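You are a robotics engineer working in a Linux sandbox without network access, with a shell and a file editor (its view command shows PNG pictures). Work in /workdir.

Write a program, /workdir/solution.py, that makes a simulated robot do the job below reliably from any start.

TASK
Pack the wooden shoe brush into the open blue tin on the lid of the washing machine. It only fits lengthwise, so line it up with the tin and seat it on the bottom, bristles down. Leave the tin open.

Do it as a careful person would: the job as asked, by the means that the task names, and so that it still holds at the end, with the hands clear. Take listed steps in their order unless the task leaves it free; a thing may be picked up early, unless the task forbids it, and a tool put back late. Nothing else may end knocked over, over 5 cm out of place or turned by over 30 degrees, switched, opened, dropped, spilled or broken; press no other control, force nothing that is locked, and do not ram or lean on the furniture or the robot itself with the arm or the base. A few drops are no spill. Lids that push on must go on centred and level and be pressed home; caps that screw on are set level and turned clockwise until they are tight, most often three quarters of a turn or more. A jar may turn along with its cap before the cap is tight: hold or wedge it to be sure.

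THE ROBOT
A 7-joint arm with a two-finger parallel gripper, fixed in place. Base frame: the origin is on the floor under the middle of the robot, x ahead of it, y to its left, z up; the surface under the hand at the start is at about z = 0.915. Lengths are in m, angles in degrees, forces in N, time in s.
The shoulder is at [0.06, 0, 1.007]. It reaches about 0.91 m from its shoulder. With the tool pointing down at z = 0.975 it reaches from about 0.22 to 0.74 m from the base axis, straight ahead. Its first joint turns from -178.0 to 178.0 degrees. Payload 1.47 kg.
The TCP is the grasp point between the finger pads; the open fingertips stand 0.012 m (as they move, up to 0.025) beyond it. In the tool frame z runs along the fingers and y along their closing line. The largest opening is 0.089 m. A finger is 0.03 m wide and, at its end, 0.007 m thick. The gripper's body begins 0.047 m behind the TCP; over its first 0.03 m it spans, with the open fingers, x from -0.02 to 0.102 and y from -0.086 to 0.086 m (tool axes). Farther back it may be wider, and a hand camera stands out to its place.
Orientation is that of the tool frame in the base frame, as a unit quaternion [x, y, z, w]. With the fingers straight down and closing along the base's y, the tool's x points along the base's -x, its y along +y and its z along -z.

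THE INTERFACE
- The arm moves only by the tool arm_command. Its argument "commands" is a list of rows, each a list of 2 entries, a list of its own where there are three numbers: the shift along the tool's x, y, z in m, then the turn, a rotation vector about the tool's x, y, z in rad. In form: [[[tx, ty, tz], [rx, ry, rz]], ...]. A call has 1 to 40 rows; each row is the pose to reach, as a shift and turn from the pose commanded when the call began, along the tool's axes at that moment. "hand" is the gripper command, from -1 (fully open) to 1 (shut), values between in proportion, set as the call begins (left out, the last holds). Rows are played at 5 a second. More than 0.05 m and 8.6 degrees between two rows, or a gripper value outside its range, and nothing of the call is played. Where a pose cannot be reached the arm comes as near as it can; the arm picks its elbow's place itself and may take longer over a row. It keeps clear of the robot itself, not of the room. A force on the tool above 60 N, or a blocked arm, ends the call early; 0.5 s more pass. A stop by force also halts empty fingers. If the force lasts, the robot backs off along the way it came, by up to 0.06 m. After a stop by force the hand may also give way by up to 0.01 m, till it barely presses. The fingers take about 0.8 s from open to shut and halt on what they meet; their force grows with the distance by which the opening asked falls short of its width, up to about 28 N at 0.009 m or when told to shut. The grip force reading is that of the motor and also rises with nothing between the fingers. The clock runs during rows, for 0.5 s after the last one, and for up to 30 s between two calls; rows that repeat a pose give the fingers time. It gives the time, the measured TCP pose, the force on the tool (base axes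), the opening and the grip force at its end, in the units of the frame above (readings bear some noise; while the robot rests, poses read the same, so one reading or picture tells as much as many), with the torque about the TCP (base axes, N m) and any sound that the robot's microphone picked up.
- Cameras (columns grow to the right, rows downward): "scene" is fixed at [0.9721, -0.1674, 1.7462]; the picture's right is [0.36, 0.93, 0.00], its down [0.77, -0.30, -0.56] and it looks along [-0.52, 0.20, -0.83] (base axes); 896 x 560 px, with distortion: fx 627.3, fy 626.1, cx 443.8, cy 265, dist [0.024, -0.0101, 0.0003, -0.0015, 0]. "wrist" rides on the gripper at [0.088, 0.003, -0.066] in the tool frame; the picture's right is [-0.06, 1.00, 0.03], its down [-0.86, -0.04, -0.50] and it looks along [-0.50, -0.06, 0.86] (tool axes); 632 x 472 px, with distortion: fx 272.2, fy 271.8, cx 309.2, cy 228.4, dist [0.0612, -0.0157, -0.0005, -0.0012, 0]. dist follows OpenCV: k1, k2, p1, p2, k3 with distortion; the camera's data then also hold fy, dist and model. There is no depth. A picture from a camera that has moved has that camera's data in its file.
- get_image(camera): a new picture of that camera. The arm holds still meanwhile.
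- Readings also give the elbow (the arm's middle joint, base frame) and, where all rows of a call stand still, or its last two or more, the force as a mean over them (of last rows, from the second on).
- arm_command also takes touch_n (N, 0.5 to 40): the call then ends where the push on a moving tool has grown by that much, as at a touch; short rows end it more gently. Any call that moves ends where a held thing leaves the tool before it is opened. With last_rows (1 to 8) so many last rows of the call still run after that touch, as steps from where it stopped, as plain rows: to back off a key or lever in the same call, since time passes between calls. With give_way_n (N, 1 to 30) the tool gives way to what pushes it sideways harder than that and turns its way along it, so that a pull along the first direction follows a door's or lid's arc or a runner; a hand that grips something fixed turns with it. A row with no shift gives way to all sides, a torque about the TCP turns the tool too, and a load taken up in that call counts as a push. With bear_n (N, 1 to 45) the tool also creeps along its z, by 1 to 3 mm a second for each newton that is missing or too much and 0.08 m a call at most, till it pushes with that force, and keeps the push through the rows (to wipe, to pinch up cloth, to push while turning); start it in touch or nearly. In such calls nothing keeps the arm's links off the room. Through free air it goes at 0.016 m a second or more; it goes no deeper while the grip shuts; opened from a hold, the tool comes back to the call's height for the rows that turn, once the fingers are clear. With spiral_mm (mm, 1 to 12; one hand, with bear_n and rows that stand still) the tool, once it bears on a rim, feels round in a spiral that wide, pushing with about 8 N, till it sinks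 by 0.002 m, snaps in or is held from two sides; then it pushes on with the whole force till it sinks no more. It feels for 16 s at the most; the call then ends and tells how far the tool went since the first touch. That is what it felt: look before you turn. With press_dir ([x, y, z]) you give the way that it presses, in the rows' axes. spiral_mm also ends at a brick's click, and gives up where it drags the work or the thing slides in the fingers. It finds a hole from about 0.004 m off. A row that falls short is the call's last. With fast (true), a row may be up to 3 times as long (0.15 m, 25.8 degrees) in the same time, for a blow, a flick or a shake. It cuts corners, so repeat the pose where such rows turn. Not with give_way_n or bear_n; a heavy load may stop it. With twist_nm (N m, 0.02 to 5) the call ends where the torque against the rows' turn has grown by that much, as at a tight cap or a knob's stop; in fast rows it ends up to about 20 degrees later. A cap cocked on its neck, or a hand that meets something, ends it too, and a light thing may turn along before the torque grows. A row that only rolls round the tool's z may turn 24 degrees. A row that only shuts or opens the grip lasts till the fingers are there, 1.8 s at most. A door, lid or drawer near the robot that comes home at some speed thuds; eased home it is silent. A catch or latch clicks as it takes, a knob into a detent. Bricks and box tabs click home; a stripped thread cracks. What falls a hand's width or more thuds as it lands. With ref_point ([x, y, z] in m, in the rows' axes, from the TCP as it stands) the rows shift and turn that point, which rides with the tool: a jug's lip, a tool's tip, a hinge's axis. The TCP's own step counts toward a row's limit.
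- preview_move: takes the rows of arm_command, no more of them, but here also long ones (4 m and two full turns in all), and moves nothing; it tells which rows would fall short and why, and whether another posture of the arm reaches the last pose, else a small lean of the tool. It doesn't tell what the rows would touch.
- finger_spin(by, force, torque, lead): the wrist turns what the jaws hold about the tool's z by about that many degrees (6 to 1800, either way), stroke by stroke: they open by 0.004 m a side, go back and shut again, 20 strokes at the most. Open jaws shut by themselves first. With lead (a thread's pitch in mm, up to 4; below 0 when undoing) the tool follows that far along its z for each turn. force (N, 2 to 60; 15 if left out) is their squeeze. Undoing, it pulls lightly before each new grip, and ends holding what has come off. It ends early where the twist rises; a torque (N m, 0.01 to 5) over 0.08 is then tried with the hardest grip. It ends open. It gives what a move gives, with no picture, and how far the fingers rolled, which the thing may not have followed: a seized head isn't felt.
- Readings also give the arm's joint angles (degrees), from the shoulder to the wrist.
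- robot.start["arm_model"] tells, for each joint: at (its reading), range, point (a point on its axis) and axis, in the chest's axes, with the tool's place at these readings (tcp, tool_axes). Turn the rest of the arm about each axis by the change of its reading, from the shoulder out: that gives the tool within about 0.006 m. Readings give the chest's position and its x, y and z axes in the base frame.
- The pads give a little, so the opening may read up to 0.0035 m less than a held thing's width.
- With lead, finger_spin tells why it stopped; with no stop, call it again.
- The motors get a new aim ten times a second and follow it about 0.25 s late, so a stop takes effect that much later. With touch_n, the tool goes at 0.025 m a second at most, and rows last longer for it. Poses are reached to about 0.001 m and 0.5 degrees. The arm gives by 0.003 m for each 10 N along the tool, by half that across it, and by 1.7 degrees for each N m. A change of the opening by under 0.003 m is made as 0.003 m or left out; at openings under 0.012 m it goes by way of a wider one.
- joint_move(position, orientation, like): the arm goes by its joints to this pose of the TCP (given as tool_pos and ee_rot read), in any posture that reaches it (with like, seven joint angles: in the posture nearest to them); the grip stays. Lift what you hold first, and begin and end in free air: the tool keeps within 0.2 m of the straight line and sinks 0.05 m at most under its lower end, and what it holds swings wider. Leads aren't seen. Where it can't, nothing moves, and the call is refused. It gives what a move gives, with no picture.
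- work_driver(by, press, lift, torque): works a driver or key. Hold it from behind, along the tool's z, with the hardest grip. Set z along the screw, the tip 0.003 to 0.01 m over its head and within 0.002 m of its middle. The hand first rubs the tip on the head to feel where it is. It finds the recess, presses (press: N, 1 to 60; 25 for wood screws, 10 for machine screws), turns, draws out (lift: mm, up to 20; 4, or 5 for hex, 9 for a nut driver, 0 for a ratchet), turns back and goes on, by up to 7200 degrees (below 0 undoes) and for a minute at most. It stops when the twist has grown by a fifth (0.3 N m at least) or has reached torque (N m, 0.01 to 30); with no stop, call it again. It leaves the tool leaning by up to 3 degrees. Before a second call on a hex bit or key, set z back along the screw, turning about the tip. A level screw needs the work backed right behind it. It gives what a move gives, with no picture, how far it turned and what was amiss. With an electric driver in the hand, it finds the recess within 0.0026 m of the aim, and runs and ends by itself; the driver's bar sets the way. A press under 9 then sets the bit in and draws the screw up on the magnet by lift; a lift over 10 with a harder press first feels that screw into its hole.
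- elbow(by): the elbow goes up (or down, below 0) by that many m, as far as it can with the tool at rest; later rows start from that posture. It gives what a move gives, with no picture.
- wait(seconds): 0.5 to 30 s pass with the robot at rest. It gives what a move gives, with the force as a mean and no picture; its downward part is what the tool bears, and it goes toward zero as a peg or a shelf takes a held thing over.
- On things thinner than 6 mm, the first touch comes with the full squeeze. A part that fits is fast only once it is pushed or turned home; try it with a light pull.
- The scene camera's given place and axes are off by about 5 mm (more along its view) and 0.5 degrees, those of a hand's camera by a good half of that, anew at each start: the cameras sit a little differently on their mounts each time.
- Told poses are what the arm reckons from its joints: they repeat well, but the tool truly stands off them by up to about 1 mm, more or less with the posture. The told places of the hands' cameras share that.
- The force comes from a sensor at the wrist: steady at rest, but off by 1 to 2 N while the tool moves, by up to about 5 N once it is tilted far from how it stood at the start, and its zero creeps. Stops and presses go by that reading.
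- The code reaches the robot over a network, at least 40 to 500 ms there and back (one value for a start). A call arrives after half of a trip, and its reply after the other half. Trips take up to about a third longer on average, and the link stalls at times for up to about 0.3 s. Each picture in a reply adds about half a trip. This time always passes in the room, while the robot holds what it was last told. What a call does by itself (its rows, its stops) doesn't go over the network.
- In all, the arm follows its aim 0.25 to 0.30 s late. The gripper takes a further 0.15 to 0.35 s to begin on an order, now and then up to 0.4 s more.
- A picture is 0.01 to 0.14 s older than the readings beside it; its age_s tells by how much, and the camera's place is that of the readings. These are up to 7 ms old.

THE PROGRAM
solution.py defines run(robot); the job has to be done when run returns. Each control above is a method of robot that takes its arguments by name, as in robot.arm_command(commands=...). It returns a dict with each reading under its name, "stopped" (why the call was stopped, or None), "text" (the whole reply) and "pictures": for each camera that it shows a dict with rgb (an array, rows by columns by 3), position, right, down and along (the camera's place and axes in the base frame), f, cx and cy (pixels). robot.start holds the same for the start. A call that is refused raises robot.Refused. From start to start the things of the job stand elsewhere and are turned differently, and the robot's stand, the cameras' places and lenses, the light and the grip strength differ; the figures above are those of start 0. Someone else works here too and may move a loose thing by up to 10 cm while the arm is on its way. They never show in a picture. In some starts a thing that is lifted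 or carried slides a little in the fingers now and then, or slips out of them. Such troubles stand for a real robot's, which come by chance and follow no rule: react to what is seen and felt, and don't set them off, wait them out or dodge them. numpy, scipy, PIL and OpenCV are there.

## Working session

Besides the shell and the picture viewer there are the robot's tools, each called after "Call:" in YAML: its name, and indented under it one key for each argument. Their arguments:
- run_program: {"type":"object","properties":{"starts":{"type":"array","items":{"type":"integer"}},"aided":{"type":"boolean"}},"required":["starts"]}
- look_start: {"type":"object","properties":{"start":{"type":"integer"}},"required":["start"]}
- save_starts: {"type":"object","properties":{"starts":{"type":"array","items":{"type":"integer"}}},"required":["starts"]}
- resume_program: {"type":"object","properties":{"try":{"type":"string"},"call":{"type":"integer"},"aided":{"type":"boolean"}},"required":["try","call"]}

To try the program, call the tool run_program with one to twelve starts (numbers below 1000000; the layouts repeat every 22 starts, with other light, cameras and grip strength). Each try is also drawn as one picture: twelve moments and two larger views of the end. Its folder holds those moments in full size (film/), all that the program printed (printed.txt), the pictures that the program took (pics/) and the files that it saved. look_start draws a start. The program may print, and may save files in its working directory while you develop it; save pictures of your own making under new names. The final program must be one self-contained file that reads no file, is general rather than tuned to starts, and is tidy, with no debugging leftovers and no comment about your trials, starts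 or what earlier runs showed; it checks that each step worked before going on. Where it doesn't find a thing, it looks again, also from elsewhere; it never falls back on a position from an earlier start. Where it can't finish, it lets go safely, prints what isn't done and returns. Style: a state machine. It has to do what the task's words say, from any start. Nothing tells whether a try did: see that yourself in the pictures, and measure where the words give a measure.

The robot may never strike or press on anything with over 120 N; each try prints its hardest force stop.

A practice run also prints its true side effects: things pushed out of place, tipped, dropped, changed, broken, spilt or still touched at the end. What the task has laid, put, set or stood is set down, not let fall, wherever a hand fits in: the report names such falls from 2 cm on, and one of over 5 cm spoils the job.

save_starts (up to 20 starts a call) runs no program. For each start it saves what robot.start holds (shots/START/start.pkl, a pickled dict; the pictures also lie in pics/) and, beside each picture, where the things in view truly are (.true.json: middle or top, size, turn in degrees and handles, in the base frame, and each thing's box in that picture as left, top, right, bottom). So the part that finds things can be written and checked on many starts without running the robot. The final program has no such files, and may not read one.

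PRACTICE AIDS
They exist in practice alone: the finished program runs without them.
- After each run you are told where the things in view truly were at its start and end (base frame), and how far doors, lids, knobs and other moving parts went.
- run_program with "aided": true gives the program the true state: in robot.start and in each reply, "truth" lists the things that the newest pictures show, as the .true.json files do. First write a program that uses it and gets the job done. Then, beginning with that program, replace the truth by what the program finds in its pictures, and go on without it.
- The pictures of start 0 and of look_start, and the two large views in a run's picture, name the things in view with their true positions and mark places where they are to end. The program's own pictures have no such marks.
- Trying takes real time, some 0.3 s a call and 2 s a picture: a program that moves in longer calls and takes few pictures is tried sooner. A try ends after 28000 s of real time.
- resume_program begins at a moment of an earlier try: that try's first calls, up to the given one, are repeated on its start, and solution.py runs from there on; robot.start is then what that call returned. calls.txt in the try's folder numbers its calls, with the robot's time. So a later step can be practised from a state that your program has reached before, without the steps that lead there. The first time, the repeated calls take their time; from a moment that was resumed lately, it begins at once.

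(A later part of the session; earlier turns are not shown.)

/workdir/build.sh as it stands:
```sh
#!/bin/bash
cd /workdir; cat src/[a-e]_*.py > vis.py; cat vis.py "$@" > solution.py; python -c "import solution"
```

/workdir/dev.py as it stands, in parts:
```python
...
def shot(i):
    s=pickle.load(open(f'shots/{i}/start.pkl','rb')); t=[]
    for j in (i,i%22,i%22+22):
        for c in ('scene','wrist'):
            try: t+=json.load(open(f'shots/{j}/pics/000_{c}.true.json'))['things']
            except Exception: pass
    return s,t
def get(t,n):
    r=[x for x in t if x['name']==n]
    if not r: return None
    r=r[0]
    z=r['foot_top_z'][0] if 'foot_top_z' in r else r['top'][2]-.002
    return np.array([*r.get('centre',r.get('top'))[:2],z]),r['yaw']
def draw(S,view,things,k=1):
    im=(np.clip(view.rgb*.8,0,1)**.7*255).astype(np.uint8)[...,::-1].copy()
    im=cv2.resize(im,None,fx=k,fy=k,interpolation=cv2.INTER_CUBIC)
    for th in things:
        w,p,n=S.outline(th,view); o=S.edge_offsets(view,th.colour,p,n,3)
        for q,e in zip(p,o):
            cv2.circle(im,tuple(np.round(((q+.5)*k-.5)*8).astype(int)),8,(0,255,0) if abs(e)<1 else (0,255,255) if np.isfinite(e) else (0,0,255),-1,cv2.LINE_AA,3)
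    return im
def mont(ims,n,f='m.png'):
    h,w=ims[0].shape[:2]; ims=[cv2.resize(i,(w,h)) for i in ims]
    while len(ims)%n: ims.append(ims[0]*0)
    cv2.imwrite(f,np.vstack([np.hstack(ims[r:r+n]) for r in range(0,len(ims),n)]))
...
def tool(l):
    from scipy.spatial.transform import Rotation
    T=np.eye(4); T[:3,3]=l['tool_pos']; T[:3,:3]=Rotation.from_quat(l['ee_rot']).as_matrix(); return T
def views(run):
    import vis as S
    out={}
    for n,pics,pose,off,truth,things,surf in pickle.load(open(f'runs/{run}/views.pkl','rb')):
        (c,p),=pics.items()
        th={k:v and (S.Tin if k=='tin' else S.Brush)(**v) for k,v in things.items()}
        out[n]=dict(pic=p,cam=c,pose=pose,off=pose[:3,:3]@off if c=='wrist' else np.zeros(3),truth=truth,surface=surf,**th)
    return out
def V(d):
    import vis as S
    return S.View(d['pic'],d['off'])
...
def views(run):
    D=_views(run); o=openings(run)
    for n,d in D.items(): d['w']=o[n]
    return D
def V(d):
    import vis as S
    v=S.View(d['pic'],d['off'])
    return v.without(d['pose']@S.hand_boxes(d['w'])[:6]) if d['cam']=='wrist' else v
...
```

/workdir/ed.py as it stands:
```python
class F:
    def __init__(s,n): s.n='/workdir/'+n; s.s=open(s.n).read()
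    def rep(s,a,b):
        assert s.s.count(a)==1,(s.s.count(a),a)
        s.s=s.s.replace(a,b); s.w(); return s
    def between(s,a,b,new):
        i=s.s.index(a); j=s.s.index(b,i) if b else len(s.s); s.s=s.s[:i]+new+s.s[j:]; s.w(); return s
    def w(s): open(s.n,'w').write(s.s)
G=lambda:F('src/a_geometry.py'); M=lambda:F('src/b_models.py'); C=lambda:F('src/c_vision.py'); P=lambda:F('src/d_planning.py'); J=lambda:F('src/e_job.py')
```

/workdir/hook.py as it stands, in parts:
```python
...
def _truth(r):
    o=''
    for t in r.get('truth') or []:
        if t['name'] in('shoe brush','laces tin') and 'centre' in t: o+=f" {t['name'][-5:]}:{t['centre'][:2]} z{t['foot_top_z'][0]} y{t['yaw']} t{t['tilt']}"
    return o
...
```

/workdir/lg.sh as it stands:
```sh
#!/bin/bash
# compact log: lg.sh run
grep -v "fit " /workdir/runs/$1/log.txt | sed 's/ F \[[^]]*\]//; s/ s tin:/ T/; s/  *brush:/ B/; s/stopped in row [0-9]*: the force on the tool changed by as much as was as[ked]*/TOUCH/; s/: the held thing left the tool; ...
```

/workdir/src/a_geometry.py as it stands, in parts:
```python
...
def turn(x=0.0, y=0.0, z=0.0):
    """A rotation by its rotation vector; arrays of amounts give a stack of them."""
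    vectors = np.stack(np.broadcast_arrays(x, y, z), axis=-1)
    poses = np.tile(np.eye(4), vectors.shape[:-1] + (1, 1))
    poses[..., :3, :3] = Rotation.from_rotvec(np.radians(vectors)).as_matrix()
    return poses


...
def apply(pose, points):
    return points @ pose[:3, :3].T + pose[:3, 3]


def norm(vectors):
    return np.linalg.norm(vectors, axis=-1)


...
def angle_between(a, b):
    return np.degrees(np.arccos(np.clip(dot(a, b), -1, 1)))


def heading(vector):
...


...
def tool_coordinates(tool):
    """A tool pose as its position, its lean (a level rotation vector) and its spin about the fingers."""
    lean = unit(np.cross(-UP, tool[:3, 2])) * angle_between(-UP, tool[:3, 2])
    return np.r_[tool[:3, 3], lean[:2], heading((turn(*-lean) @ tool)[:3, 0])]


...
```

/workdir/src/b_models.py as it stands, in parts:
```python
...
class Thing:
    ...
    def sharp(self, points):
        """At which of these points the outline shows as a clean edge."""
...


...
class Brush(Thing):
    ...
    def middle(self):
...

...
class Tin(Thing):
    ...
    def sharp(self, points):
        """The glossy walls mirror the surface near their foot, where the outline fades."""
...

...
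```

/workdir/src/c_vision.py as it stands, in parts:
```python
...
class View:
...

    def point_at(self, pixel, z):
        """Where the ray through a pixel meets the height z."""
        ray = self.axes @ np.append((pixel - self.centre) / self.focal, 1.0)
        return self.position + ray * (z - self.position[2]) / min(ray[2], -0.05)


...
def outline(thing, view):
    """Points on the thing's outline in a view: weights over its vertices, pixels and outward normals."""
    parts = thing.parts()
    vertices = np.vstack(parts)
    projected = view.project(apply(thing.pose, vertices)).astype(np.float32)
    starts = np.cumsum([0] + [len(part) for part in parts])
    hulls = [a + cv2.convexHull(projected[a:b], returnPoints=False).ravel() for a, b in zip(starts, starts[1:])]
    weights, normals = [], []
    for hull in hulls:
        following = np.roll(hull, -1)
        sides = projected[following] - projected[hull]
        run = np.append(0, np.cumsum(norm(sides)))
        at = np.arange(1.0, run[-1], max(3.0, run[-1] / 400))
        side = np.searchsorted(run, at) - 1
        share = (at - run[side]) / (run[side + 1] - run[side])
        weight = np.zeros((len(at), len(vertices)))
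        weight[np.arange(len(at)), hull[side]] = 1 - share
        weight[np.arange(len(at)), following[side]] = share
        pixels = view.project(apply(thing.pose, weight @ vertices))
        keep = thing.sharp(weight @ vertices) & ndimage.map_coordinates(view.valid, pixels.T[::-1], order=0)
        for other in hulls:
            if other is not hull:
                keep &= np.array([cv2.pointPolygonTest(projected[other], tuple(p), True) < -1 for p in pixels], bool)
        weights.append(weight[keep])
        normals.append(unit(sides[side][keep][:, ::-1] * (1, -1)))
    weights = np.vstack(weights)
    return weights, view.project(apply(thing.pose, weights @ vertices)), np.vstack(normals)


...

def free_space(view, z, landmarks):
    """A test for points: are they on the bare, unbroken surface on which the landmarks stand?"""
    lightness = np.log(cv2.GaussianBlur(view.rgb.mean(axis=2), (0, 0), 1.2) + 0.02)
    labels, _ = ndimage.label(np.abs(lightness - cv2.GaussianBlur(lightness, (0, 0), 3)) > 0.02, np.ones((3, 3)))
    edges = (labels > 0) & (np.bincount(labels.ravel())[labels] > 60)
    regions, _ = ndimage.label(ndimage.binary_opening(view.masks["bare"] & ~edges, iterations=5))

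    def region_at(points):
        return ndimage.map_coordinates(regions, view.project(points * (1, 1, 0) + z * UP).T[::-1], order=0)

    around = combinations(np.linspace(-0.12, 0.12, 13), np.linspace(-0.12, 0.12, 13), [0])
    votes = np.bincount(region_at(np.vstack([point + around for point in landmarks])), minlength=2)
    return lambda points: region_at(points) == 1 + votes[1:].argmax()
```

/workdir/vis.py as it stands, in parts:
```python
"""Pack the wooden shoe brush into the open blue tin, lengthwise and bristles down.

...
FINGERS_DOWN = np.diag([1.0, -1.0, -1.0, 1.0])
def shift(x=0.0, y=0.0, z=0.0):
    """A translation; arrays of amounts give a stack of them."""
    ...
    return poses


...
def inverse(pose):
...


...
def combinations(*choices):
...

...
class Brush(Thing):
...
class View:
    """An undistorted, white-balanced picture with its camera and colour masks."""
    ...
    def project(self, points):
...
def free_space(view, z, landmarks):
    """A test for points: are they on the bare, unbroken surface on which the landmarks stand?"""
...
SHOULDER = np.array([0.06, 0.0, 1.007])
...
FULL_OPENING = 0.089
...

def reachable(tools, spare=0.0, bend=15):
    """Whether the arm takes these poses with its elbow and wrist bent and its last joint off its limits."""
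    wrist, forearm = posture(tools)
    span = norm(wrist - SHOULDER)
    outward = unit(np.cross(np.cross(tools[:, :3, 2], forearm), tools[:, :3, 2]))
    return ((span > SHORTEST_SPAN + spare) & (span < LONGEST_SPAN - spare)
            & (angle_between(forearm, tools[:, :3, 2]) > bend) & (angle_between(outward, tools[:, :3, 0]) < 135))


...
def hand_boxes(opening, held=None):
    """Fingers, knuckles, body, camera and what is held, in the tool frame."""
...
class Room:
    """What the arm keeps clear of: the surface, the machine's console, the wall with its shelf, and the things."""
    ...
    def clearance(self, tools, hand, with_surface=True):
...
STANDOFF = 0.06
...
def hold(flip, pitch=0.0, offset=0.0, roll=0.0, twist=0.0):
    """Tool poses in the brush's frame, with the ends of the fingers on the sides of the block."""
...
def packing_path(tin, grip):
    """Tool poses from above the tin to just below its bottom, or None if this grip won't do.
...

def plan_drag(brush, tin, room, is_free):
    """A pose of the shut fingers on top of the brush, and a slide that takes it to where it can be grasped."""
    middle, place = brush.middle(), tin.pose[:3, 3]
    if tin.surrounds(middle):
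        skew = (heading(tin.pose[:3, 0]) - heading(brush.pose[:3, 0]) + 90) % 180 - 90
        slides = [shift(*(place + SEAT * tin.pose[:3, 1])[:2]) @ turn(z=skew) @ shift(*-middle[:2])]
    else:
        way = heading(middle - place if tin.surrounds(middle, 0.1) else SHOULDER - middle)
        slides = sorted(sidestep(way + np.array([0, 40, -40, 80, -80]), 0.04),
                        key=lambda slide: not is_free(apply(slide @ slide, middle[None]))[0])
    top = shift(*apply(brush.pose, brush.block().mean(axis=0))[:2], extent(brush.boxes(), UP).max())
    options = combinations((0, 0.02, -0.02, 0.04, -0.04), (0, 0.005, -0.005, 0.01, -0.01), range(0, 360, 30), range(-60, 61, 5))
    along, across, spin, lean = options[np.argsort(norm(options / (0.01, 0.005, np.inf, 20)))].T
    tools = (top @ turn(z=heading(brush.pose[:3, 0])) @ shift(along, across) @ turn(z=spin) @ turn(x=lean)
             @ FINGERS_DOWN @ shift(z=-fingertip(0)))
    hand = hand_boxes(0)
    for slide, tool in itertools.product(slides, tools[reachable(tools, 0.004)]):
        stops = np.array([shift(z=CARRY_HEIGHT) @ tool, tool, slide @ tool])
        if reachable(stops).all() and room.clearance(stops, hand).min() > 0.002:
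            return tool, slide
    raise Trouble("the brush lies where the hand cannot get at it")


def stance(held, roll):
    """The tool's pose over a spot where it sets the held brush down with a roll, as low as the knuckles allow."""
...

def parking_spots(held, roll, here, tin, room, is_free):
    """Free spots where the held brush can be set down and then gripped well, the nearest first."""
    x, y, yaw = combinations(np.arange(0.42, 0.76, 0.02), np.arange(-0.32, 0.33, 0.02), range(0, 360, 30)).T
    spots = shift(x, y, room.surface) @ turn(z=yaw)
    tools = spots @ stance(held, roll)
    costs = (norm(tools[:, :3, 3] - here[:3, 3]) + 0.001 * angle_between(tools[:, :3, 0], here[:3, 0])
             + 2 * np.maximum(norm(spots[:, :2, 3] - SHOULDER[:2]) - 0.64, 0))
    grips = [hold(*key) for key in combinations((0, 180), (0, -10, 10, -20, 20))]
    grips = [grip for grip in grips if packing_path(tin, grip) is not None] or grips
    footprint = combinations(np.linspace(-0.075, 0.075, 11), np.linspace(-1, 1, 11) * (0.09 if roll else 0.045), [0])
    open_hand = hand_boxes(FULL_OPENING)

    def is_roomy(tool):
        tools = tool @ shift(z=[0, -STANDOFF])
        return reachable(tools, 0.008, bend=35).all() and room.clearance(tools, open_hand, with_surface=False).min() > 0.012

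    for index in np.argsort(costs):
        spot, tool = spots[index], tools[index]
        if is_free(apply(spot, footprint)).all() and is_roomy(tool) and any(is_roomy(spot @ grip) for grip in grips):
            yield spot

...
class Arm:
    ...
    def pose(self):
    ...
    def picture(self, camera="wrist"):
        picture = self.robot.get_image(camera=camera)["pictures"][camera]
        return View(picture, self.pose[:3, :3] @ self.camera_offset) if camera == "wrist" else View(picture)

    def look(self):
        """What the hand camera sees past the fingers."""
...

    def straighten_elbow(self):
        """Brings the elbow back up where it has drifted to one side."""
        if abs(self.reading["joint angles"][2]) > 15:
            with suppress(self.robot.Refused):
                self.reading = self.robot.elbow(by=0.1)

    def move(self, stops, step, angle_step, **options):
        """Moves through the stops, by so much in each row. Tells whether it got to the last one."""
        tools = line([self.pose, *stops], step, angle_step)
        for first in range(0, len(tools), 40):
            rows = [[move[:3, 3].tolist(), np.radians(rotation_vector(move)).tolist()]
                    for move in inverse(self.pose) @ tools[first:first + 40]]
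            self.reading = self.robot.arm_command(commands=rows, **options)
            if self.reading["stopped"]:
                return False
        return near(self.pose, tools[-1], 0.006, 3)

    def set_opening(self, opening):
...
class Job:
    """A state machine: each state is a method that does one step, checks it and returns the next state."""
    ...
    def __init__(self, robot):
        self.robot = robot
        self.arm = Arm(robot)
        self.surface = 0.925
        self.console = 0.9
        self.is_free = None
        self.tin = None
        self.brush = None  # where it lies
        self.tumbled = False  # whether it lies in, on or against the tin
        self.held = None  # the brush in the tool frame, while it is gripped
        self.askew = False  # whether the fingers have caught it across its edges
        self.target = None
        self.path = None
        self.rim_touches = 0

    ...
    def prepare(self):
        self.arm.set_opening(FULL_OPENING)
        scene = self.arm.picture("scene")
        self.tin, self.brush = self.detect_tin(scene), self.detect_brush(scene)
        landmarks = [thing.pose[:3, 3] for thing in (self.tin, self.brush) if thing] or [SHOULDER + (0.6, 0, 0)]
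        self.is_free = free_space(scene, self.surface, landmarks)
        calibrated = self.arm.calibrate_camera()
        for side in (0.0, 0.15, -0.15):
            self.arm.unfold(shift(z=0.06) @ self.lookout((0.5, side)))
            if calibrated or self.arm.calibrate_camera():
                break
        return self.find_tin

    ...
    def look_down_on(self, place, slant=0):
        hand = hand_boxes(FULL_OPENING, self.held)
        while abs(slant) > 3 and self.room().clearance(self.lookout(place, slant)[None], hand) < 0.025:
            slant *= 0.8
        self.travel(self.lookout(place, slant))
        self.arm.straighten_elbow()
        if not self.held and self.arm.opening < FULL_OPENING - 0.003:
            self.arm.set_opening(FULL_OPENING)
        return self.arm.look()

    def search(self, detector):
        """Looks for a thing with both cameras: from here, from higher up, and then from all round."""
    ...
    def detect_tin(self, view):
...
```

```bash
cd /workdir && cp -r src old/src_$(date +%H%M) && cat > /tmp/e.py <<'E'
from ed import *
G().rep('''    return np.r_[tool[:3, 3], lean[:2], heading((turn(*-lean) @ tool)[:3, 0])]
''','''    outward = heading(tool[:3, 3])
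    return np.r_[tool[:3, 3], lean[:2], outward + heading((turn(z=-outward) @ turn(*-lean) @ tool)[:3, 0])]
''')
P().rep("tools[:, :3, 0]) < 135))","tools[:, :3, 0]) < roll))").rep("def reachable(tools, spare=0.0, bend=15):","def reachable(tools, spare=0.0, bend=15, roll=155):")
E
python /tmp/e.py 2>&1 || PYTHONPATH=. python /tmp/e.py; ./lg.sh 014_start10 j | tail -60; cat runs/014_start10/calls.txt | sed -n 80,90p
```

```text
520 t1072 1r  [0.6202 0.0798 1.0080 y-30.7 t0.5] w 0.04 j [2 18 8 88 -3 74 41] B[0.619 0.079] z0.958 y-31.0 t89 T[0.645 -0.118] z0.926 y139.0 t0
522 t1078 24r {touch_n: 3} [0.6199 0.0788 0.9754 y-30.3 t0.8] w 0.04 j [2 18 8 93 -3 69 40] TOUCH B[0.619 0.078] z0.925 y-30.0 t89 T[0.645 -0.118] z0.926 y139.0 t0
523 t1079 2r {hand: 1.0} [0.6199 0.0788 0.9754 y-30.3 t0.8] w 0.04 j [2 18 8 93 -3 69 40] B[0.619 0.078] z0.925 y-30.0 t89 T[0.645 -0.118] z0.926 y139.0 t0
524 t1080 2r {hand: -0.48} [0.6199 0.0788 0.9754 y-30.3 t0.8] w 0.0664 j [2 18 8 93 -3 69 40] B[0.619 0.079] z0.926 y-30.0 t90 T[0.645 -0.118] z0.926 y139.0 t0
525 t1083 7r  [0.6190 0.0790 1.0353 y-30.3 t0.8] w 0.0664 j [2 17 8 85 -3 78 40] B[0.619 0.079] z0.926 y-30.0 t90 T[0.645 -0.118] z0.926 y139.0 t0
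find_brush
526 t1085 7r  [0.5608 0.0705 1.1347 y8.1 t30.1] w 0.0664 j [1 -17 6 118 3 48 -2] B[0.619 0.079] z0.926 y-30.0 t90 T[0.645 -0.118] z0.926 y139.0 t0
527 t1087 2r {hand: -1.0} [0.5610 0.0708 1.1356 y7.9 t30.0] w 0.0889 j [1 -17 6 118 3 49 -2] B[0.619 0.079] z0.926 y-30.0 t90 T[0.645 -0.118] z0.926 y139.0 t0
approach
529 t1092 7r  [0.6183 0.0815 1.0333 y-30.3 t0.3] w 0.0889 j [2 18 8 84 -3 79 40] B[0.619 0.079] z0.926 y-30.0 t90 T[0.645 -0.118] z0.926 y139.0 t0
530 t1093 2r {hand: -1.0} [0.6180 0.0813 1.0328 y-30.2 t0.3] w 0.0889 j [2 17 8 84 -3 79 40] B[0.619 0.079] z0.926 y-30.0 t90 T[0.645 -0.118] z0.926 y139.0 t0
grasp
532 t1097 15r {touch_n: 4} [0.6210 0.0811 0.9747 y-29.8 t1.2] w 0.0889 j [2 20 8 90 -4 71 40] B[0.619 0.079] z0.926 y-30.0 t90 T[0.645 -0.118] z0.926 y139.0 t0
534 t1100 2r {hand: 1.0} [0.6211 0.0810 0.9750 y-29.8 t1.2] w 0.04 j [2 19 8 91 -4 71 40] B[0.62 0.08] z0.926 y-30.0 t90 T[0.645 -0.118] z0.926 y139.0 t0
lift
535 t1102 5r  [0.6210 0.0811 1.0101 y-29.8 t1.2] w 0.04 j [2 19 8 86 -4 77 40] B[0.62 0.08] z0.961 y-30.0 t90 T[0.645 -0.118] z0.926 y139.0 t0
carry
park
537 t1104 1r  [0.6201 0.0791 1.0086 y-30.3 t0.3] w 0.04 j [2 18 8 88 -3 75 40] B[0.62 0.079] z0.959 y-30.0 t89 T[0.645 -0.118] z0.926 y139.0 t0
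539 t1109 24r {touch_n: 3} [0.6205 0.0795 0.9754 y-30.3 t0.3] w 0.04 j [2 18 8 92 -3 70 40] TOUCH B[0.62 0.079] z0.925 y-30.0 t89 T[0.645 -0.118] z0.926 y139.0 t0
540 t1110 2r {hand: 1.0} [0.6206 0.0795 0.9754 y-30.3 t0.3] w 0.04 j [2 18 8 92 -3 70 40] B[0.62 0.079] z0.925 y-30.0 t89 T[0.645 -0.118] z0.926 y139.0 t0
541 t1112 2r {hand: -0.48} [0.6206 0.0795 0.9754 y-30.3 t0.3] w 0.0664 j [2 18 8 92 -3 70 40] B[0.62 0.079] z0.926 y-30.0 t90 T[0.645 -0.118] z0.926 y139.0 t0
542 t1114 7r  [0.6202 0.0794 1.0357 y-30.3 t0.3] w 0.0664 j [2 18 8 83 -3 79 40] B[0.62 0.079] z0.926 y-30.0 t90 T[0.645 -0.118] z0.926 y139.0 t0
find_brush
543 t1117 7r  [0.5611 0.0707 1.1343 y7.7 t30.0] w 0.0664 j [1 -17 6 118 3 48 -2] B[0.62 0.079] z0.926 y-30.0 t90 T[0.645 -0.118] z0.926 y139.0 t0
544 t1118 2r {hand: -1.0} [0.5613 0.0711 1.1347 y7.5 t30.0] w 0.0889 j [1 -17 6 118 3 48 -2] B[0.62 0.079] z0.926 y-30.0 t90 T[0.645 -0.118] z0.926 y139.0 t0
approach
546 t1124 7r  [0.6193 0.0826 1.0344 y-30.1 t0.2] w 0.0889 j [2 18 8 83 -3 79 40] B[0.62 0.079] z0.926 y-30.0 t90 T[0.645 -0.118] z0.926 y139.0 t0
547 t1125 2r {hand: -1.0} [0.6190 0.0824 1.0340 y-29.9 t0.2] w 0.0889 j [2 18 8 83 -3 79 40] B[0.62 0.079] z0.926 y-30.0 t90 T[0.645 -0.118] z0.926 y139.0 t0
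grasp
549 t1129 15r {touch_n: 4} [0.6212 0.0814 0.9740 y-29.9 t1.8] w 0.0889 j [2 20 8 90 -4 71 41] B[0.62 0.079] z0.926 y-30.0 t90 T[0.645 -0.118] z0.926 y139.0 t0
551 t1132 2r {hand: 1.0} [0.6216 0.0816 0.9747 y-29.7 t1.8] w 0.0405 j [2 20 8 90 -4 71 41] B[0.621 0.08] z0.926 y-30.0 t90 T[0.645 -0.118] z0.926 y139.0 t0
lift
552 t1134 5r  [0.6218 0.0819 1.0099 y-29.7 t1.8] w 0.0405 j [2 19 8 85 -4 77 41] B[0.621 0.081] z0.961 y-30.0 t90 T[0.645 -0.118] z0.926 y139.0 t0
carry
park
554 t1136 1r  [0.6199 0.0783 1.0088 y-30.7 t0.5] w 0.0405 j [2 18 8 88 -3 75 41] B[0.62 0.078] z0.959 y-31.0 t88 T[0.645 -0.118] z0.926 y139.0 t0
556 t1141 25r {touch_n: 3} [0.6196 0.0789 0.9752 y-30.2 t0.8] w 0.04 j [2 18 8 93 -3 68 40] TOUCH B[0.62 0.078] z0.925 y-30.0 t88 T[0.645 -0.118] z0.926 y139.0 t0
557 t1143 2r {hand: 1.0} [0.6196 0.0789 0.9752 y-30.2 t0.8] w 0.04 j [2 18 8 93 -3 68 40] B[0.62 0.078] z0.925 y-30.0 t88 T[0.645 -0.118] z0.926 y139.0 t0
558 t1144 2r {hand: -0.48} [0.6196 0.0788 0.9752 y-30.2 t0.8] w 0.0664 j [2 18 8 93 -3 68 40] B[0.62 0.079] z0.926 y-30.0 t90 T[0.645 -0.118] z0.926 y139.0 t0
559 t1147 7r  [0.6191 0.0797 1.0351 y-30.2 t0.8] w 0.0664 j [2 17 8 85 -3 78 40] B[0.62 0.079] z0.926 y-30.0 t90 T[0.645 -0.118] z0.926 y139.0 t0
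find_brush
560 t1149 7r  [0.5599 0.0721 1.1350 y8.2 t30.2] w 0.0664 j [1 -17 6 118 2 48 -2] B[0.62 0.079] z0.926 y-30.0 t90 T[0.645 -0.118] z0.926 y139.0 t0
561 t1151 2r {hand: -1.0} [0.5597 0.0723 1.1353 y8.2 t30.2] w 0.0889 j [1 -17 6 118 2 48 -2] B[0.62 0.079] z0.926 y-30.0 t90 T[0.645 -0.118] z0.926 y139.0 t0
approach
563 t1156 7r  [0.6193 0.0813 1.0345 y-30.4 t0.3] w 0.0889 j [1 18 8 83 -2 79 40] B[0.62 0.079] z0.926 y-30.0 t90 T[0.645 -0.118] z0.926 y139.0 t0
564 t1157 2r {hand: -1.0} [0.6192 0.0813 1.0335 y-30.1 t0.2] w 0.0889 j [1 18 8 84 -2 79 40] B[0.62 0.079] z0.926 y-30.0 t90 T[0.645 -0.118] z0.926 y139.0 t0
grasp
566 t1162 15r {touch_n: 4} [0.6203 0.0808 0.9741 y-29.7 t1.5] w 0.0889 j [2 19 8 91 -4 71 41] B[0.62 0.079] z0.926 y-30.0 t90 T[0.645 -0.118] z0.926 y139.0 t0
568 t1165 2r {hand: 1.0} [0.6208 0.0814 0.9747 y-29.7 t1.8] w 0.04 j [2 20 8 90 -4 71 41] B[0.62 0.08] z0.926 y-30.0 t90 T[0.645 -0.118] z0.926 y139.0 t0
lift
569 t1167 5r  [0.6206 0.0810 1.0098 y-29.7 t1.8] w 0.04 j [2 19 8 86 -4 77 40] B[0.62 0.08] z0.961 y-30.0 t90 T[0.645 -0.118] z0.926 y139.0 t0
carry
park
571 t1169 1r  [0.6195 0.0789 1.0093 y-30.3 t0.4] w 0.04 j [2 17 8 88 -3 75 40] B[0.619 0.078] z0.959 y-30.0 t88 T[0.645 -0.118] z0.926 y139.0 t0
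573 t1174 25r {touch_n: 3} [0.6189 0.0796 0.9748 y-30.7 t0.3] w 0.04 j [2 18 8 93 -2 69 40] TOUCH B[0.619 0.079] z0.925 y-31.0 t88 T[0.645 -0.118] z0.926 y139.0 t0
574 t1176 2r {hand: 1.0} [0.6189 0.0796 0.9748 y-30.7 t0.3] w 0.04 j [2 18 8 93 -2 69 40] B[0.619 0.079] z0.925 y-31.0 t88 T[0.645 -0.118] z0.926 y139.0 t0
575 t1177 2r {hand: -0.48} [0.6188 0.0796 0.9748 y-30.7 t0.3] w 0.0664 j [2 18 8 93 -2 69 40] B[0.619 0.08] z0.926 y-31.0 t90 T[0.645 -0.118] z0.926 y139.0 t0
576 t1180 7r  [0.6190 0.0798 1.0344 y-30.7 t0.3] w 0.0664 j [2 17 8 84 -2 78 40] B[0.619 0.08] z0.926 y-31.0 t90 T[0.645 -0.118] z0.926 y139.0 t0
577 t1182 7r  [0.5594 0.0709 1.1355 y8.5 t29.9] w 0.0664 j [1 -17 6 118 3 49 -3] B[0.619 0.08] z0.926 y-31.0 t90 T[0.645 -0.118] z0.926 y139.0 t0
80 156.3 s arm_command
81 159.5 s arm_command
82 160.0 s get_image
83 162.5 s arm_command
84 165.9 s arm_command
85 167.1 s arm_command
86 168.9 s arm_command
87 170.1 s arm_command
88 171.5 s arm_command
89 175.5 s arm_command
90 176.5 s arm_command
```

```bash
cd /workdir && ./lg.sh 009_start101 j; python - <<'E'
import pickle
s=pickle.load(open('/workdir/shots/0/start.pkl','rb'))
import pprint; pprint.pprint(s['arm_model'])
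E
```

```text
{'at': [43.57, -3.44, 0.63, 85.33, 0.0, 98.12, -135.76],
 'axis': [[0.0, 0.0, 1.0],
          [-0.6892, 0.7245, 0.0],
          [-0.0435, -0.0414, 0.9982],
          [-0.6971, 0.7169, -0.0007],
          [0.7097, 0.6902, 0.1411],
          [-0.6971, 0.7169, -0.0006],
          [0.0004, -0.0005, -1.0]],
 'point': [[0.06, 0.0, 0.0],
           [0.06, 0.0, 0.0],
           [0.0473, -0.0121, 0.2925],
           [0.0848, 0.0244, 0.2956],
           [0.32, 0.2532, 0.4207],
           [0.32, 0.2532, 0.4207],
           [0.3745, 0.3062, 0.3237]],
 'range': [[-175.0, 175.0],
           [-116.0, 118.0],
           [-175.0, 175.0],
           [-3.0, 181.0],
           [-175.0, 175.0],
           [-95.0, 178.0],
           [-175.0, 175.0]],
 'slides': [False, False, False, False, False, False, False],
 'tcp': [0.3746, 0.3061, 0.1739],
 'tool_axes': [[-1.0, 0.0007, -0.0004],
               [0.0007, 1.0, -0.0005],
               [0.0004, -0.0005, -1.0]]}grep: /workdir/runs/009_start101/log.txt: No such file or directory
```

```bash
cd /workdir && cat > /tmp/e.py <<'E'
from ed import *
J().between("    def straighten_elbow","    def move(","").rep("        self.arm.straighten_elbow()\n","")
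E
PYTHONPATH=. python /tmp/e.py; ./build.sh hook.py; cat > /tmp/a.py <<'E'
import glob,re,numpy as np
for f in sorted(glob.glob('runs/*/log.txt')):
    W=[]
    for l in open(f):
        m=re.search(r'\[([\d.]+) (-?[\d.]+) ([\d.]+) yaw.* j \[(.*?)\]',l)
        if m:
            j=np.array(eval(m[4]),float); r=np.radians(j)
            # arm plane normal (j4 axis) tilt
            W.append((np.degrees(np.arcsin(np.sin(r[1])*np.sin(r[2]))),*j))
    if W:
        W=np.array(W); print(f[5:-8],W[np.abs(W[:,0]).argmax()].round(), 'max j5,j7',np.abs(W[1:,5]).max(),np.abs(W[2:,7]).max() if len(W)>2 else '')
E
python /tmp/a.py
```

```text
006_start0 [  5. -15. -42.  -7. 136.  -8.  56.   7.] max j5,j7 23.0 44.0
006_start13 [ 25.  51. -39. -42. 124. -38.  59.  28.] max j5,j7 38.0 49.0
006_start18 [-26. -86. -57.  32. 109.  31. 119. 130.] max j5,j7 62.0 88.0
007_start1 [ 13.  36. -34. -24. 120. -21.  62.  16.] max j5,j7 23.0 74.0
007_start14 [-10.   8.  54. -12.  41.   0.  68.  69.] max j5,j7 15.0 69.0
007_start15 [ -9.   1. -33.  16. 129.  14.  53. -10.] max j5,j7 22.0 76.0
007_start17 [-10.  12.  54. -12.  42.  -2.  64.  61.] max j5,j7 17.0 65.0
007_start19 [-5.  4. 38. -8. 51.  5. 91. 86.] max j5,j7 11.0 87.0
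007_start21 [-27. -86. -41.  43.  95.  29. 114. 142.] max j5,j7 15.0 56.0
008_start12 [ 4. 17. 39.  6. 52. -3. 89. -6.] max j5,j7 4.0 21.0
008_start16 [   8.   56.  -36.  -13.  112.   -8.  104. -137.] max j5,j7 7.0 69.0
008_start19 [  3.  -9. -42.  -5. 137.  -6.  55.   4.] max j5,j7 6.0 94.0
008_start20 [  4. -10. -31.  -7. 129.  -6.  52.   4.] max j5,j7 7.0 55.0
008_start26 [  4.  11.  40.   6.  52.  -3.  89. -38.] max j5,j7 4.0 41.0
008_start29 [  6.  12.  40.  10.  50.  -6.  90. -31.] max j5,j7 8.0 34.0
008_start4 [  3.   4.  32.   6.  65.  -3.  83. -45.] max j5,j7 3.0 49.0
008_start7 [ -24. -101.  -36.   44.   85.   28.  119.  132.] max j5,j7 8.0 34.0
010_start10 [ 16.  -3.  30.  34.  66. -21.  60.  10.] max j5,j7 21.0 60.0
010_start12 [-26.  -1. -63.  29. 177. -36.   1. -25.] max j5,j7 139.0 105.0
010_start16 [-10.  26. -44.  15. 135.  16.  58. -13.] max j5,j7 18.0 75.0
010_start20 [ 19.   1.  45.  27.  46. -48. 131. -41.] max j5,j7 54.0 78.0
011_start11 [  6. -16. -27. -13. 126.  -9.  51.   7.] max j5,j7 9.0 40.0
011_start4 [ 10.  17. -37. -17. 133. -16.  54.  12.] max j5,j7 16.0 56.0
011_start6 [  22.   80.  -36.  -40.   86.  -26.  120. -149.] max j5,j7 17.0 101.0
011_start9 [  3. -14. -12. -14. 113.  -4.  48.   3.] max j5,j7 8.0 64.0
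012_start9 [ -3. -18.  15. -10.  93.   2.  72.  16.] max j5,j7 12.0 16.0
013_start9 [ 13.   1. -25. -31. 115.   2.  57.  -2.] max j5,j7 42.0 35.0
014_start10 [-13.   9.  45. -18.  48. -28. 107. -22.] max j5,j7 44.0 78.0
```

```bash
cd /workdir && cat > t10.py <<'E'
from dev import *
import vis as S, time
from vis import *
np.set_printoptions(precision=3,suppress=True)
for i in range(22):
    s,t=shot(i); (p,yaw)=get(t,'laces tin'); surf=p[2]
    v=View(s['pictures']['scene']); j=Job.__new__(Job); j.surface=.925
    tin=j.detect_tin(v); tin=replace(tin,pose=shift(*p)@turn(z=heading(tin.pose[:3,0])))
    free=free_space(v,.925,[p,get(t,'shoe brush')[0]])
    room=Room(surf,.9,[tin]); o=f'{i} tin {p[:2]}'
    for lying in (90,-90):
        b=Brush(inverse(hold(0)),lying); t0=time.time()
        here=shift(.6,0.05,surf+.08)@FINGERS_DOWN
        sp=next(parking_spots(b,-np.sign(lying)*58,here,tin,room,free),None)
        o+=f' | {None if sp is None else (sp[:2,3],round(heading(sp[:3,0])))} {time.time()-t0:.1f}s'
    print(o,flush=True)
E
python t10.py
```

```text
0 tin [ 0.466 -0.113] | (array([0.6 , 0.02]), 0) 0.0s | (array([0.6 , 0.08]), 0) 0.0s
1 tin [0.547 0.142] | (array([ 0.58, -0.12]), -30) 0.1s | (array([ 0.6 , -0.06]), -30) 0.0s
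2 tin [ 0.63  -0.105] | None 0.2s | None 0.2s
3 tin [ 0.542 -0.025] | None 0.2s | None 0.2s
4 tin [0.532 0.029] | None 0.2s | None 0.2s
5 tin [ 0.582 -0.086] | (array([0.6, 0.1]), 0) 0.0s | (array([0.6, 0.1]), -120) 0.1s
6 tin [0.528 0.054] | (array([ 0.64, -0.18]), 0) 0.1s | (array([ 0.6 , -0.12]), -30) 0.1s
7 tin [ 0.506 -0.144] | (array([0.54, 0.04]), 0) 0.0s | (array([0.56, 0.04]), -150) 0.1s
8 tin [0.516 0.036] | (array([ 0.58, -0.22]), -30) 0.1s | (array([ 0.62, -0.1 ]), -30) 0.0s
9 tin [ 0.572 -0.228] | (array([ 0.66, -0.04]), 0) 0.0s | (array([ 0.66, -0.04]), 180) 0.1s
10 tin [ 0.617 -0.235] | (array([0.68, 0.06]), 60) 0.0s | None 0.2s
11 tin [ 0.485 -0.21 ] | (array([0.6 , 0.02]), 0) 0.0s | (array([0.62, 0.  ]), -150) 0.1s
12 tin [ 0.579 -0.084] | None 0.2s | None 0.2s
13 tin [ 0.523 -0.284] | (array([ 0.6 , -0.06]), 0) 0.0s | (array([ 0.62, -0.08]), -150) 0.1s
14 tin [ 0.672 -0.008] | (array([ 0.62, -0.24]), 120) 0.2s | (array([ 0.66, -0.22]), -60) 0.1s
15 tin [0.515 0.113] | (array([ 0.66, -0.06]), 0) 0.0s | (array([0.7 , 0.06]), 0) 0.0s
16 tin [ 0.589 -0.194] | (array([0.6 , 0.02]), 0) 0.0s | (array([0.56, 0.02]), -30) 0.0s
17 tin [0.517 0.075] | (array([ 0.58, -0.22]), -30) 0.1s | (array([ 0.66, -0.16]), -60) 0.1s
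18 tin [ 0.603 -0.145] | (array([0.6 , 0.04]), 0) 0.0s | (array([0.58, 0.04]), -150) 0.1s
19 tin [ 0.438 -0.029] | (array([0.56, 0.12]), 0) 0.0s | (array([ 0.6 , -0.16]), -60) 0.1s
20 tin [ 0.53  -0.078] | (array([ 0.68, -0.2 ]), 0) 0.1s | (array([ 0.62, -0.22]), -60) 0.1s
21 tin [0.517 0.112] | (array([ 0.66, -0.04]), 0) 0.0s | (array([0.66, 0.02]), -30) 0.0s
```

```bash
cd /workdir && cat > t11.py <<'E'
from dev import *
import vis as S, time
from vis import *
ims=[]
for i in (2,3,4,10,12,14):
    s,t=shot(i); (p,yaw)=get(t,'laces tin')
    v=View(s['pictures']['scene'])
    free=free_space(v,.925,[p,get(t,'shoe brush')[0]])
    P=combinations(np.arange(.3,1,.015),np.arange(-.5,.5,.015),[.925])
    im=draw(S,v,[])
    for q in v.project(P[free(P)]): cv2.circle(im,tuple(q.round().astype(int)),2,(0,0,255),-1)
    ims.append(cv2.resize(im,None,fx=.7,fy=.7))
mont(ims,3)
E
python t11.py
```

```text
(no output)
```

View /workdir/m.png

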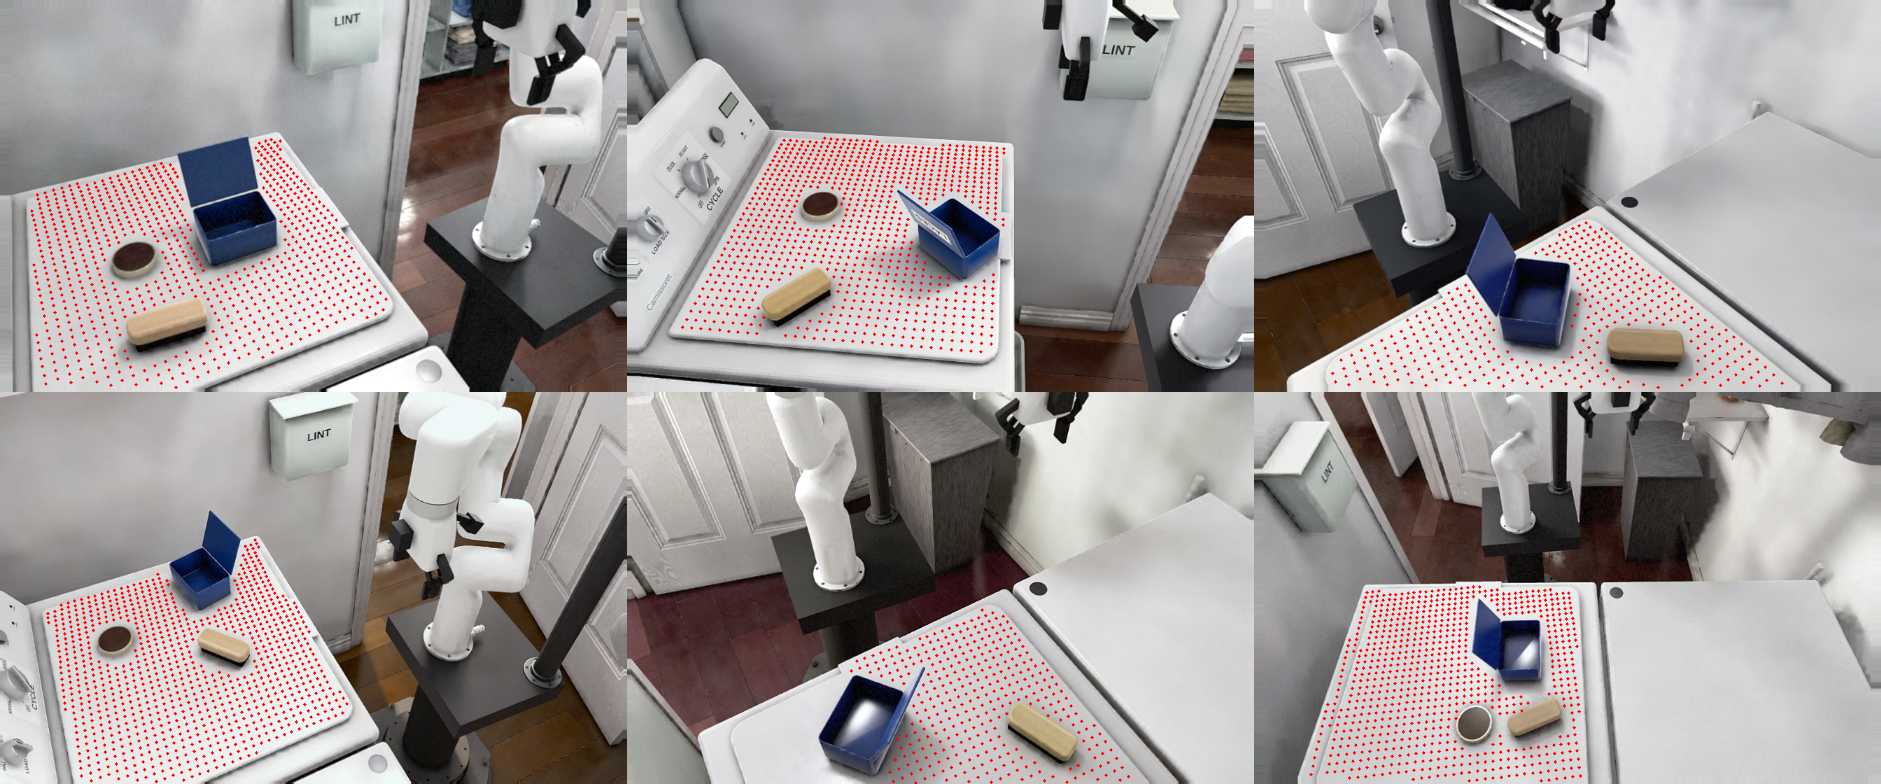

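```bash
cd /workdir && cat > t11.py <<'E'
from dev import *
import vis as S, time
from vis import *
ims=[]
for r in ('008_start12','008_start4','008_start20','007_start14','007_start15','008_start29'):
    D=views(r); ns=[n for n in D if D[n]['cam']=='wrist'][1:4]
    for n in ns:
        d=D[n]; v=V(d); t0=time.time()
        free=free_space(v,d['surface'],[d['tin'].pose[:3,3],d['brush'].pose[:3,3]])
        P=combinations(np.arange(.3,1,.015),np.arange(-.5,.5,.015),[d['surface']])
        im=draw(S,v,[])
        for q in v.project(P[free(P)]): cv2.circle(im,tuple(q.round().astype(int)),3,(0,0,255),-1)
        ims.append(cv2.resize(im,None,fx=.5,fy=.5,interpolation=cv2.INTER_AREA))
print(time.time()-t0)
mont(ims,6)
E
python t11.py
```

```text
Traceback (most recent call last):
  File "/workdir/t11.py", line 9, in <module>
    free=free_space(v,d['surface'],[d['tin'].pose[:3,3],d['brush'].pose[:3,3]])
                                    ^^^^^^^^^^^^^
AttributeError: 'NoneType' object has no attribute 'pose'
```

```bash
cd /workdir && sed -i "s/\[d\['tin'\].pose\[:3,3\],d\['brush'\].pose\[:3,3\]\]/[d[k].pose[:3,3] for k in ('tin','brush') if d[k]]/" t11.py && python t11.py
```

```text
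0.022019147872924805
```

View /workdir/m.png

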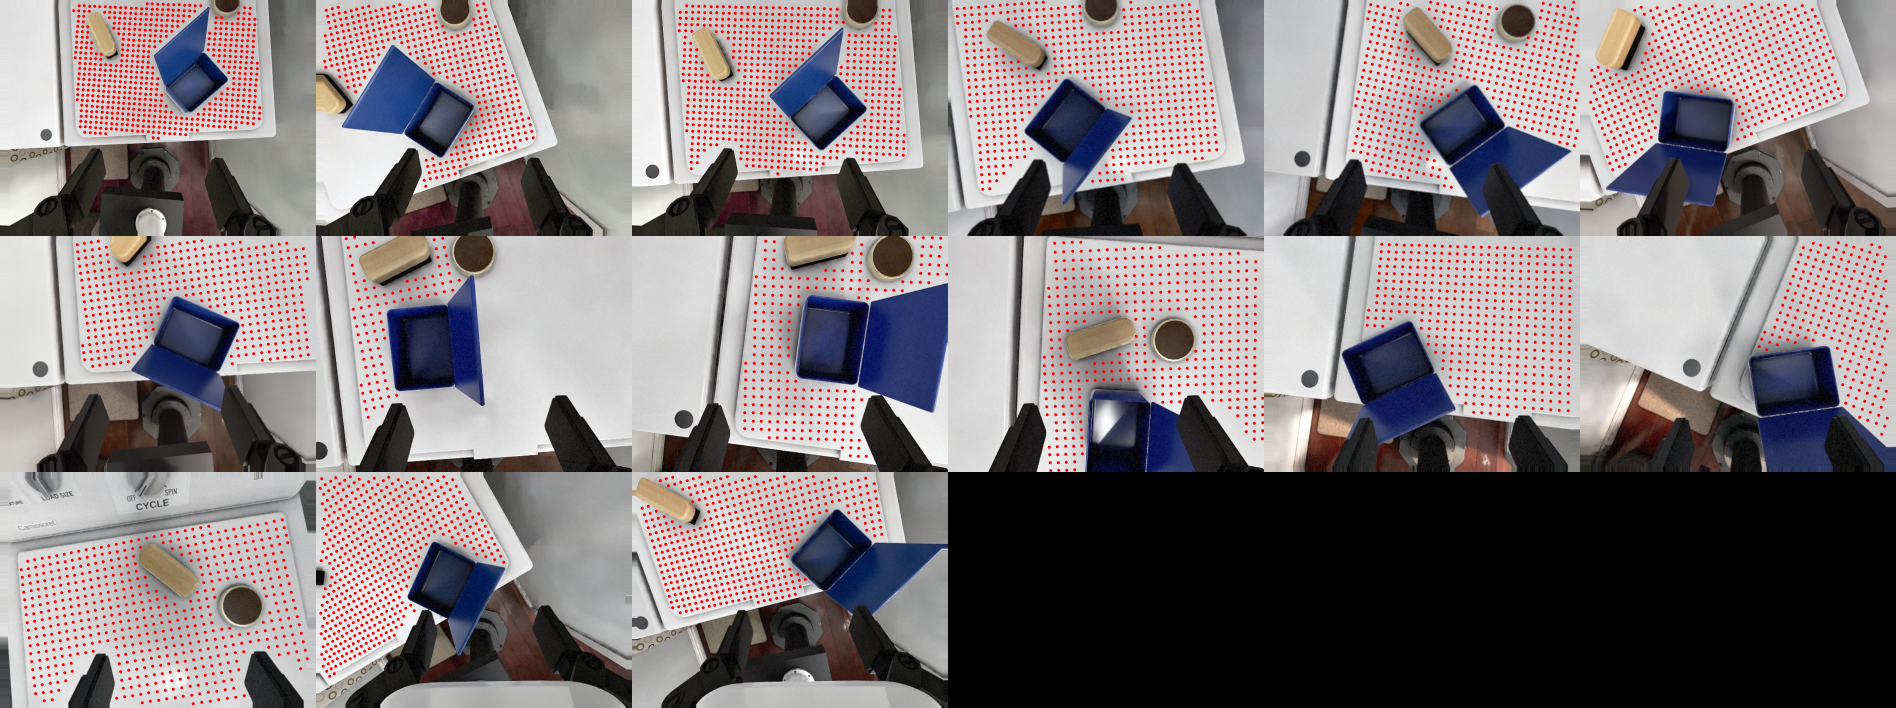

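```bash
cd /workdir && python - <<'E'
from dev import *
s,t=shot(14)
for x in t[:8]: print(x)
E
cat > /tmp/e.py <<'E'
from ed import *
C().between("def free_space(",None,'''class FreeSpace:
    """Where the views have shown the bare, unbroken surface on which the things stand."""

    def __init__(self):
        self.seen = []

    def add(self, view, landmark):
        """Takes in the largest patch of bare surface that a view shows around a point on it."""
        lightness = np.log(cv2.GaussianBlur(view.rgb.mean(axis=2), (0, 0), 1.2) + 0.02)
        labels, _ = ndimage.label(np.abs(lightness - cv2.GaussianBlur(lightness, (0, 0), 3)) > 0.02, np.ones((3, 3)))
        edges = (labels > 0) & (np.bincount(labels.ravel())[labels] > 60)
        regions, _ = ndimage.label(ndimage.binary_opening(view.masks["bare"] & ~edges, iterations=5))
        around = landmark + combinations(np.linspace(-0.12, 0.12, 13), np.linspace(-0.12, 0.12, 13), [0])
        votes = np.bincount(view.read(regions, around), minlength=2)
        self.seen.append((view, regions == 1 + votes[1:].argmax()))

    def contains(self, points):
        return np.any([view.read(patch, points) for view, patch in self.seen], axis=0).all()
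''').rep('''    def point_at(''','''    def read(self, image, points):
        """What an image of this view's size holds where the points show; 0 outside it."""
        return ndimage.map_coordinates(image, self.project(points).T[::-1], order=0)

    def point_at(''').rep('''        pixels = view.project(apply(thing.pose, weight @ vertices))
        keep = thing.sharp(weight @ vertices) & ndimage.map_coordinates(view.valid, pixels.T[::-1], order=0)
''','''        points = apply(thing.pose, weight @ vertices)
        pixels = view.project(points)
        keep = thing.sharp(weight @ vertices) & view.read(view.valid, points)
''')
p=P()
p.rep("def plan_drag(brush, tin, room, is_free):","def plan_drag(brush, tin, room, free_space):")
p.rep("key=lambda slide: not is_free(apply(slide @ slide, middle[None]))[0])","key=lambda slide: not free_space.contains(apply(slide @ slide, brush.pose[None, :3, 3])))")
p.between("def parking_spots(",None,'''def parking_spots(held, roll, here, tin, room, free_space):
    """Free spots where the held brush can be set down and then gripped well, the nearest first."""
    x, y, yaw = combinations(np.arange(0.42, 0.76, 0.02), np.arange(-0.32, 0.33, 0.02), range(0, 360, 15)).T
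    spots = shift(x, y, room.surface) @ turn(z=yaw)
    tools = spots @ stance(held, roll)
    costs = (norm(tools[:, :3, 3] - here[:3, 3]) + 0.001 * angle_between(tools[:, :3, 0], here[:3, 0])
             + 2 * np.maximum(norm(spots[:, :2, 3] - SHOULDER[:2]) - 0.64, 0))
    grips = [hold(*key) for key in combinations((0, 180), (0, -10, 10, -20, 20))]
    grips = [grip for grip in grips if packing_path(tin, grip) is not None] or grips
    under_brush = combinations(np.linspace(-0.075, 0.075, 11), np.linspace(-0.045, 0.045, 7), [0])
    under_hand = combinations((-0.03, 0, 0.03), np.linspace(0, -0.14, 10) * np.sign(roll), [0])
    open_hand = hand_boxes(FULL_OPENING)

    def is_roomy(tool):
        way_out = tool @ shift(z=[0, -STANDOFF])
        return (reachable(way_out, 0.008, bend=35).all()
                and room.clearance(way_out, open_hand, with_surface=False).min() > 0.012)

    for index in np.argsort(costs):
        spot = spots[index]
        if free_space.contains(apply(spot, np.vstack([under_brush, under_hand]))) and is_roomy(tools[index]):
            if any(is_roomy(spot @ grip) for grip in grips):
                yield spot
''')
j=J()
j.rep("        self.is_free = None\n","        self.free_space = FreeSpace()\n")
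j.between("        landmarks = [thing","        calibrated =","""        if self.tin:
            self.free_space.add(scene, self.tin.pose[:3, 3])
""")
j.s=j.s.replace("self.is_free","self.free_space"); j.w()
j.rep("""            self.arm.set_opening(FULL_OPENING)
        return self.arm.look()
""","""            self.arm.set_opening(FULL_OPENING)
        view = self.arm.look()
        self.free_space.add(view, np.append(place, self.surface))
        return view
""")
E
PYTHONPATH=. python /tmp/e.py; ./build.sh hook.py
```

```text
{'name': 'shoe brush', 'centre': [0.822, 0.012, 0.944], 'size': [0.11, 0.042, 0.04], 'yaw': -74.0, 'tilt': 0, 'foot_top_z': [0.924, 0.964], 'box': [361, 437, 440, 496]}
{'name': 'laces tin', 'top': [0.672, -0.008, 0.926], 'size': [0.108, 0.078], 'yaw': 175.0}
{'name': 'shoe brush', 'centre': [0.822, 0.012, 0.944], 'size': [0.11, 0.042, 0.04], 'yaw': -74.0, 'tilt': 0, 'foot_top_z': [0.924, 0.964], 'box': [187, 396, 225, 434]}
{'name': 'laces tin', 'top': [0.672, -0.008, 0.926], 'size': [0.108, 0.078], 'yaw': 175.0}
{'name': 'shoe brush', 'centre': [0.822, 0.012, 0.944], 'size': [0.11, 0.042, 0.04], 'yaw': -74.0, 'tilt': 0, 'foot_top_z': [0.924, 0.964], 'box': [361, 437, 440, 496]}
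{'name': 'laces tin', 'top': [0.672, -0.008, 0.926], 'size': [0.108, 0.078], 'yaw': 175.0}
{'name': 'shoe brush', 'centre': [0.822, 0.012, 0.944], 'size': [0.11, 0.042, 0.04], 'yaw': -74.0, 'tilt': 0, 'foot_top_z': [0.924, 0.964], 'box': [187, 396, 225, 434]}
{'name': 'laces tin', 'top': [0.672, -0.008, 0.926], 'size': [0.108, 0.078], 'yaw': 175.0}
```

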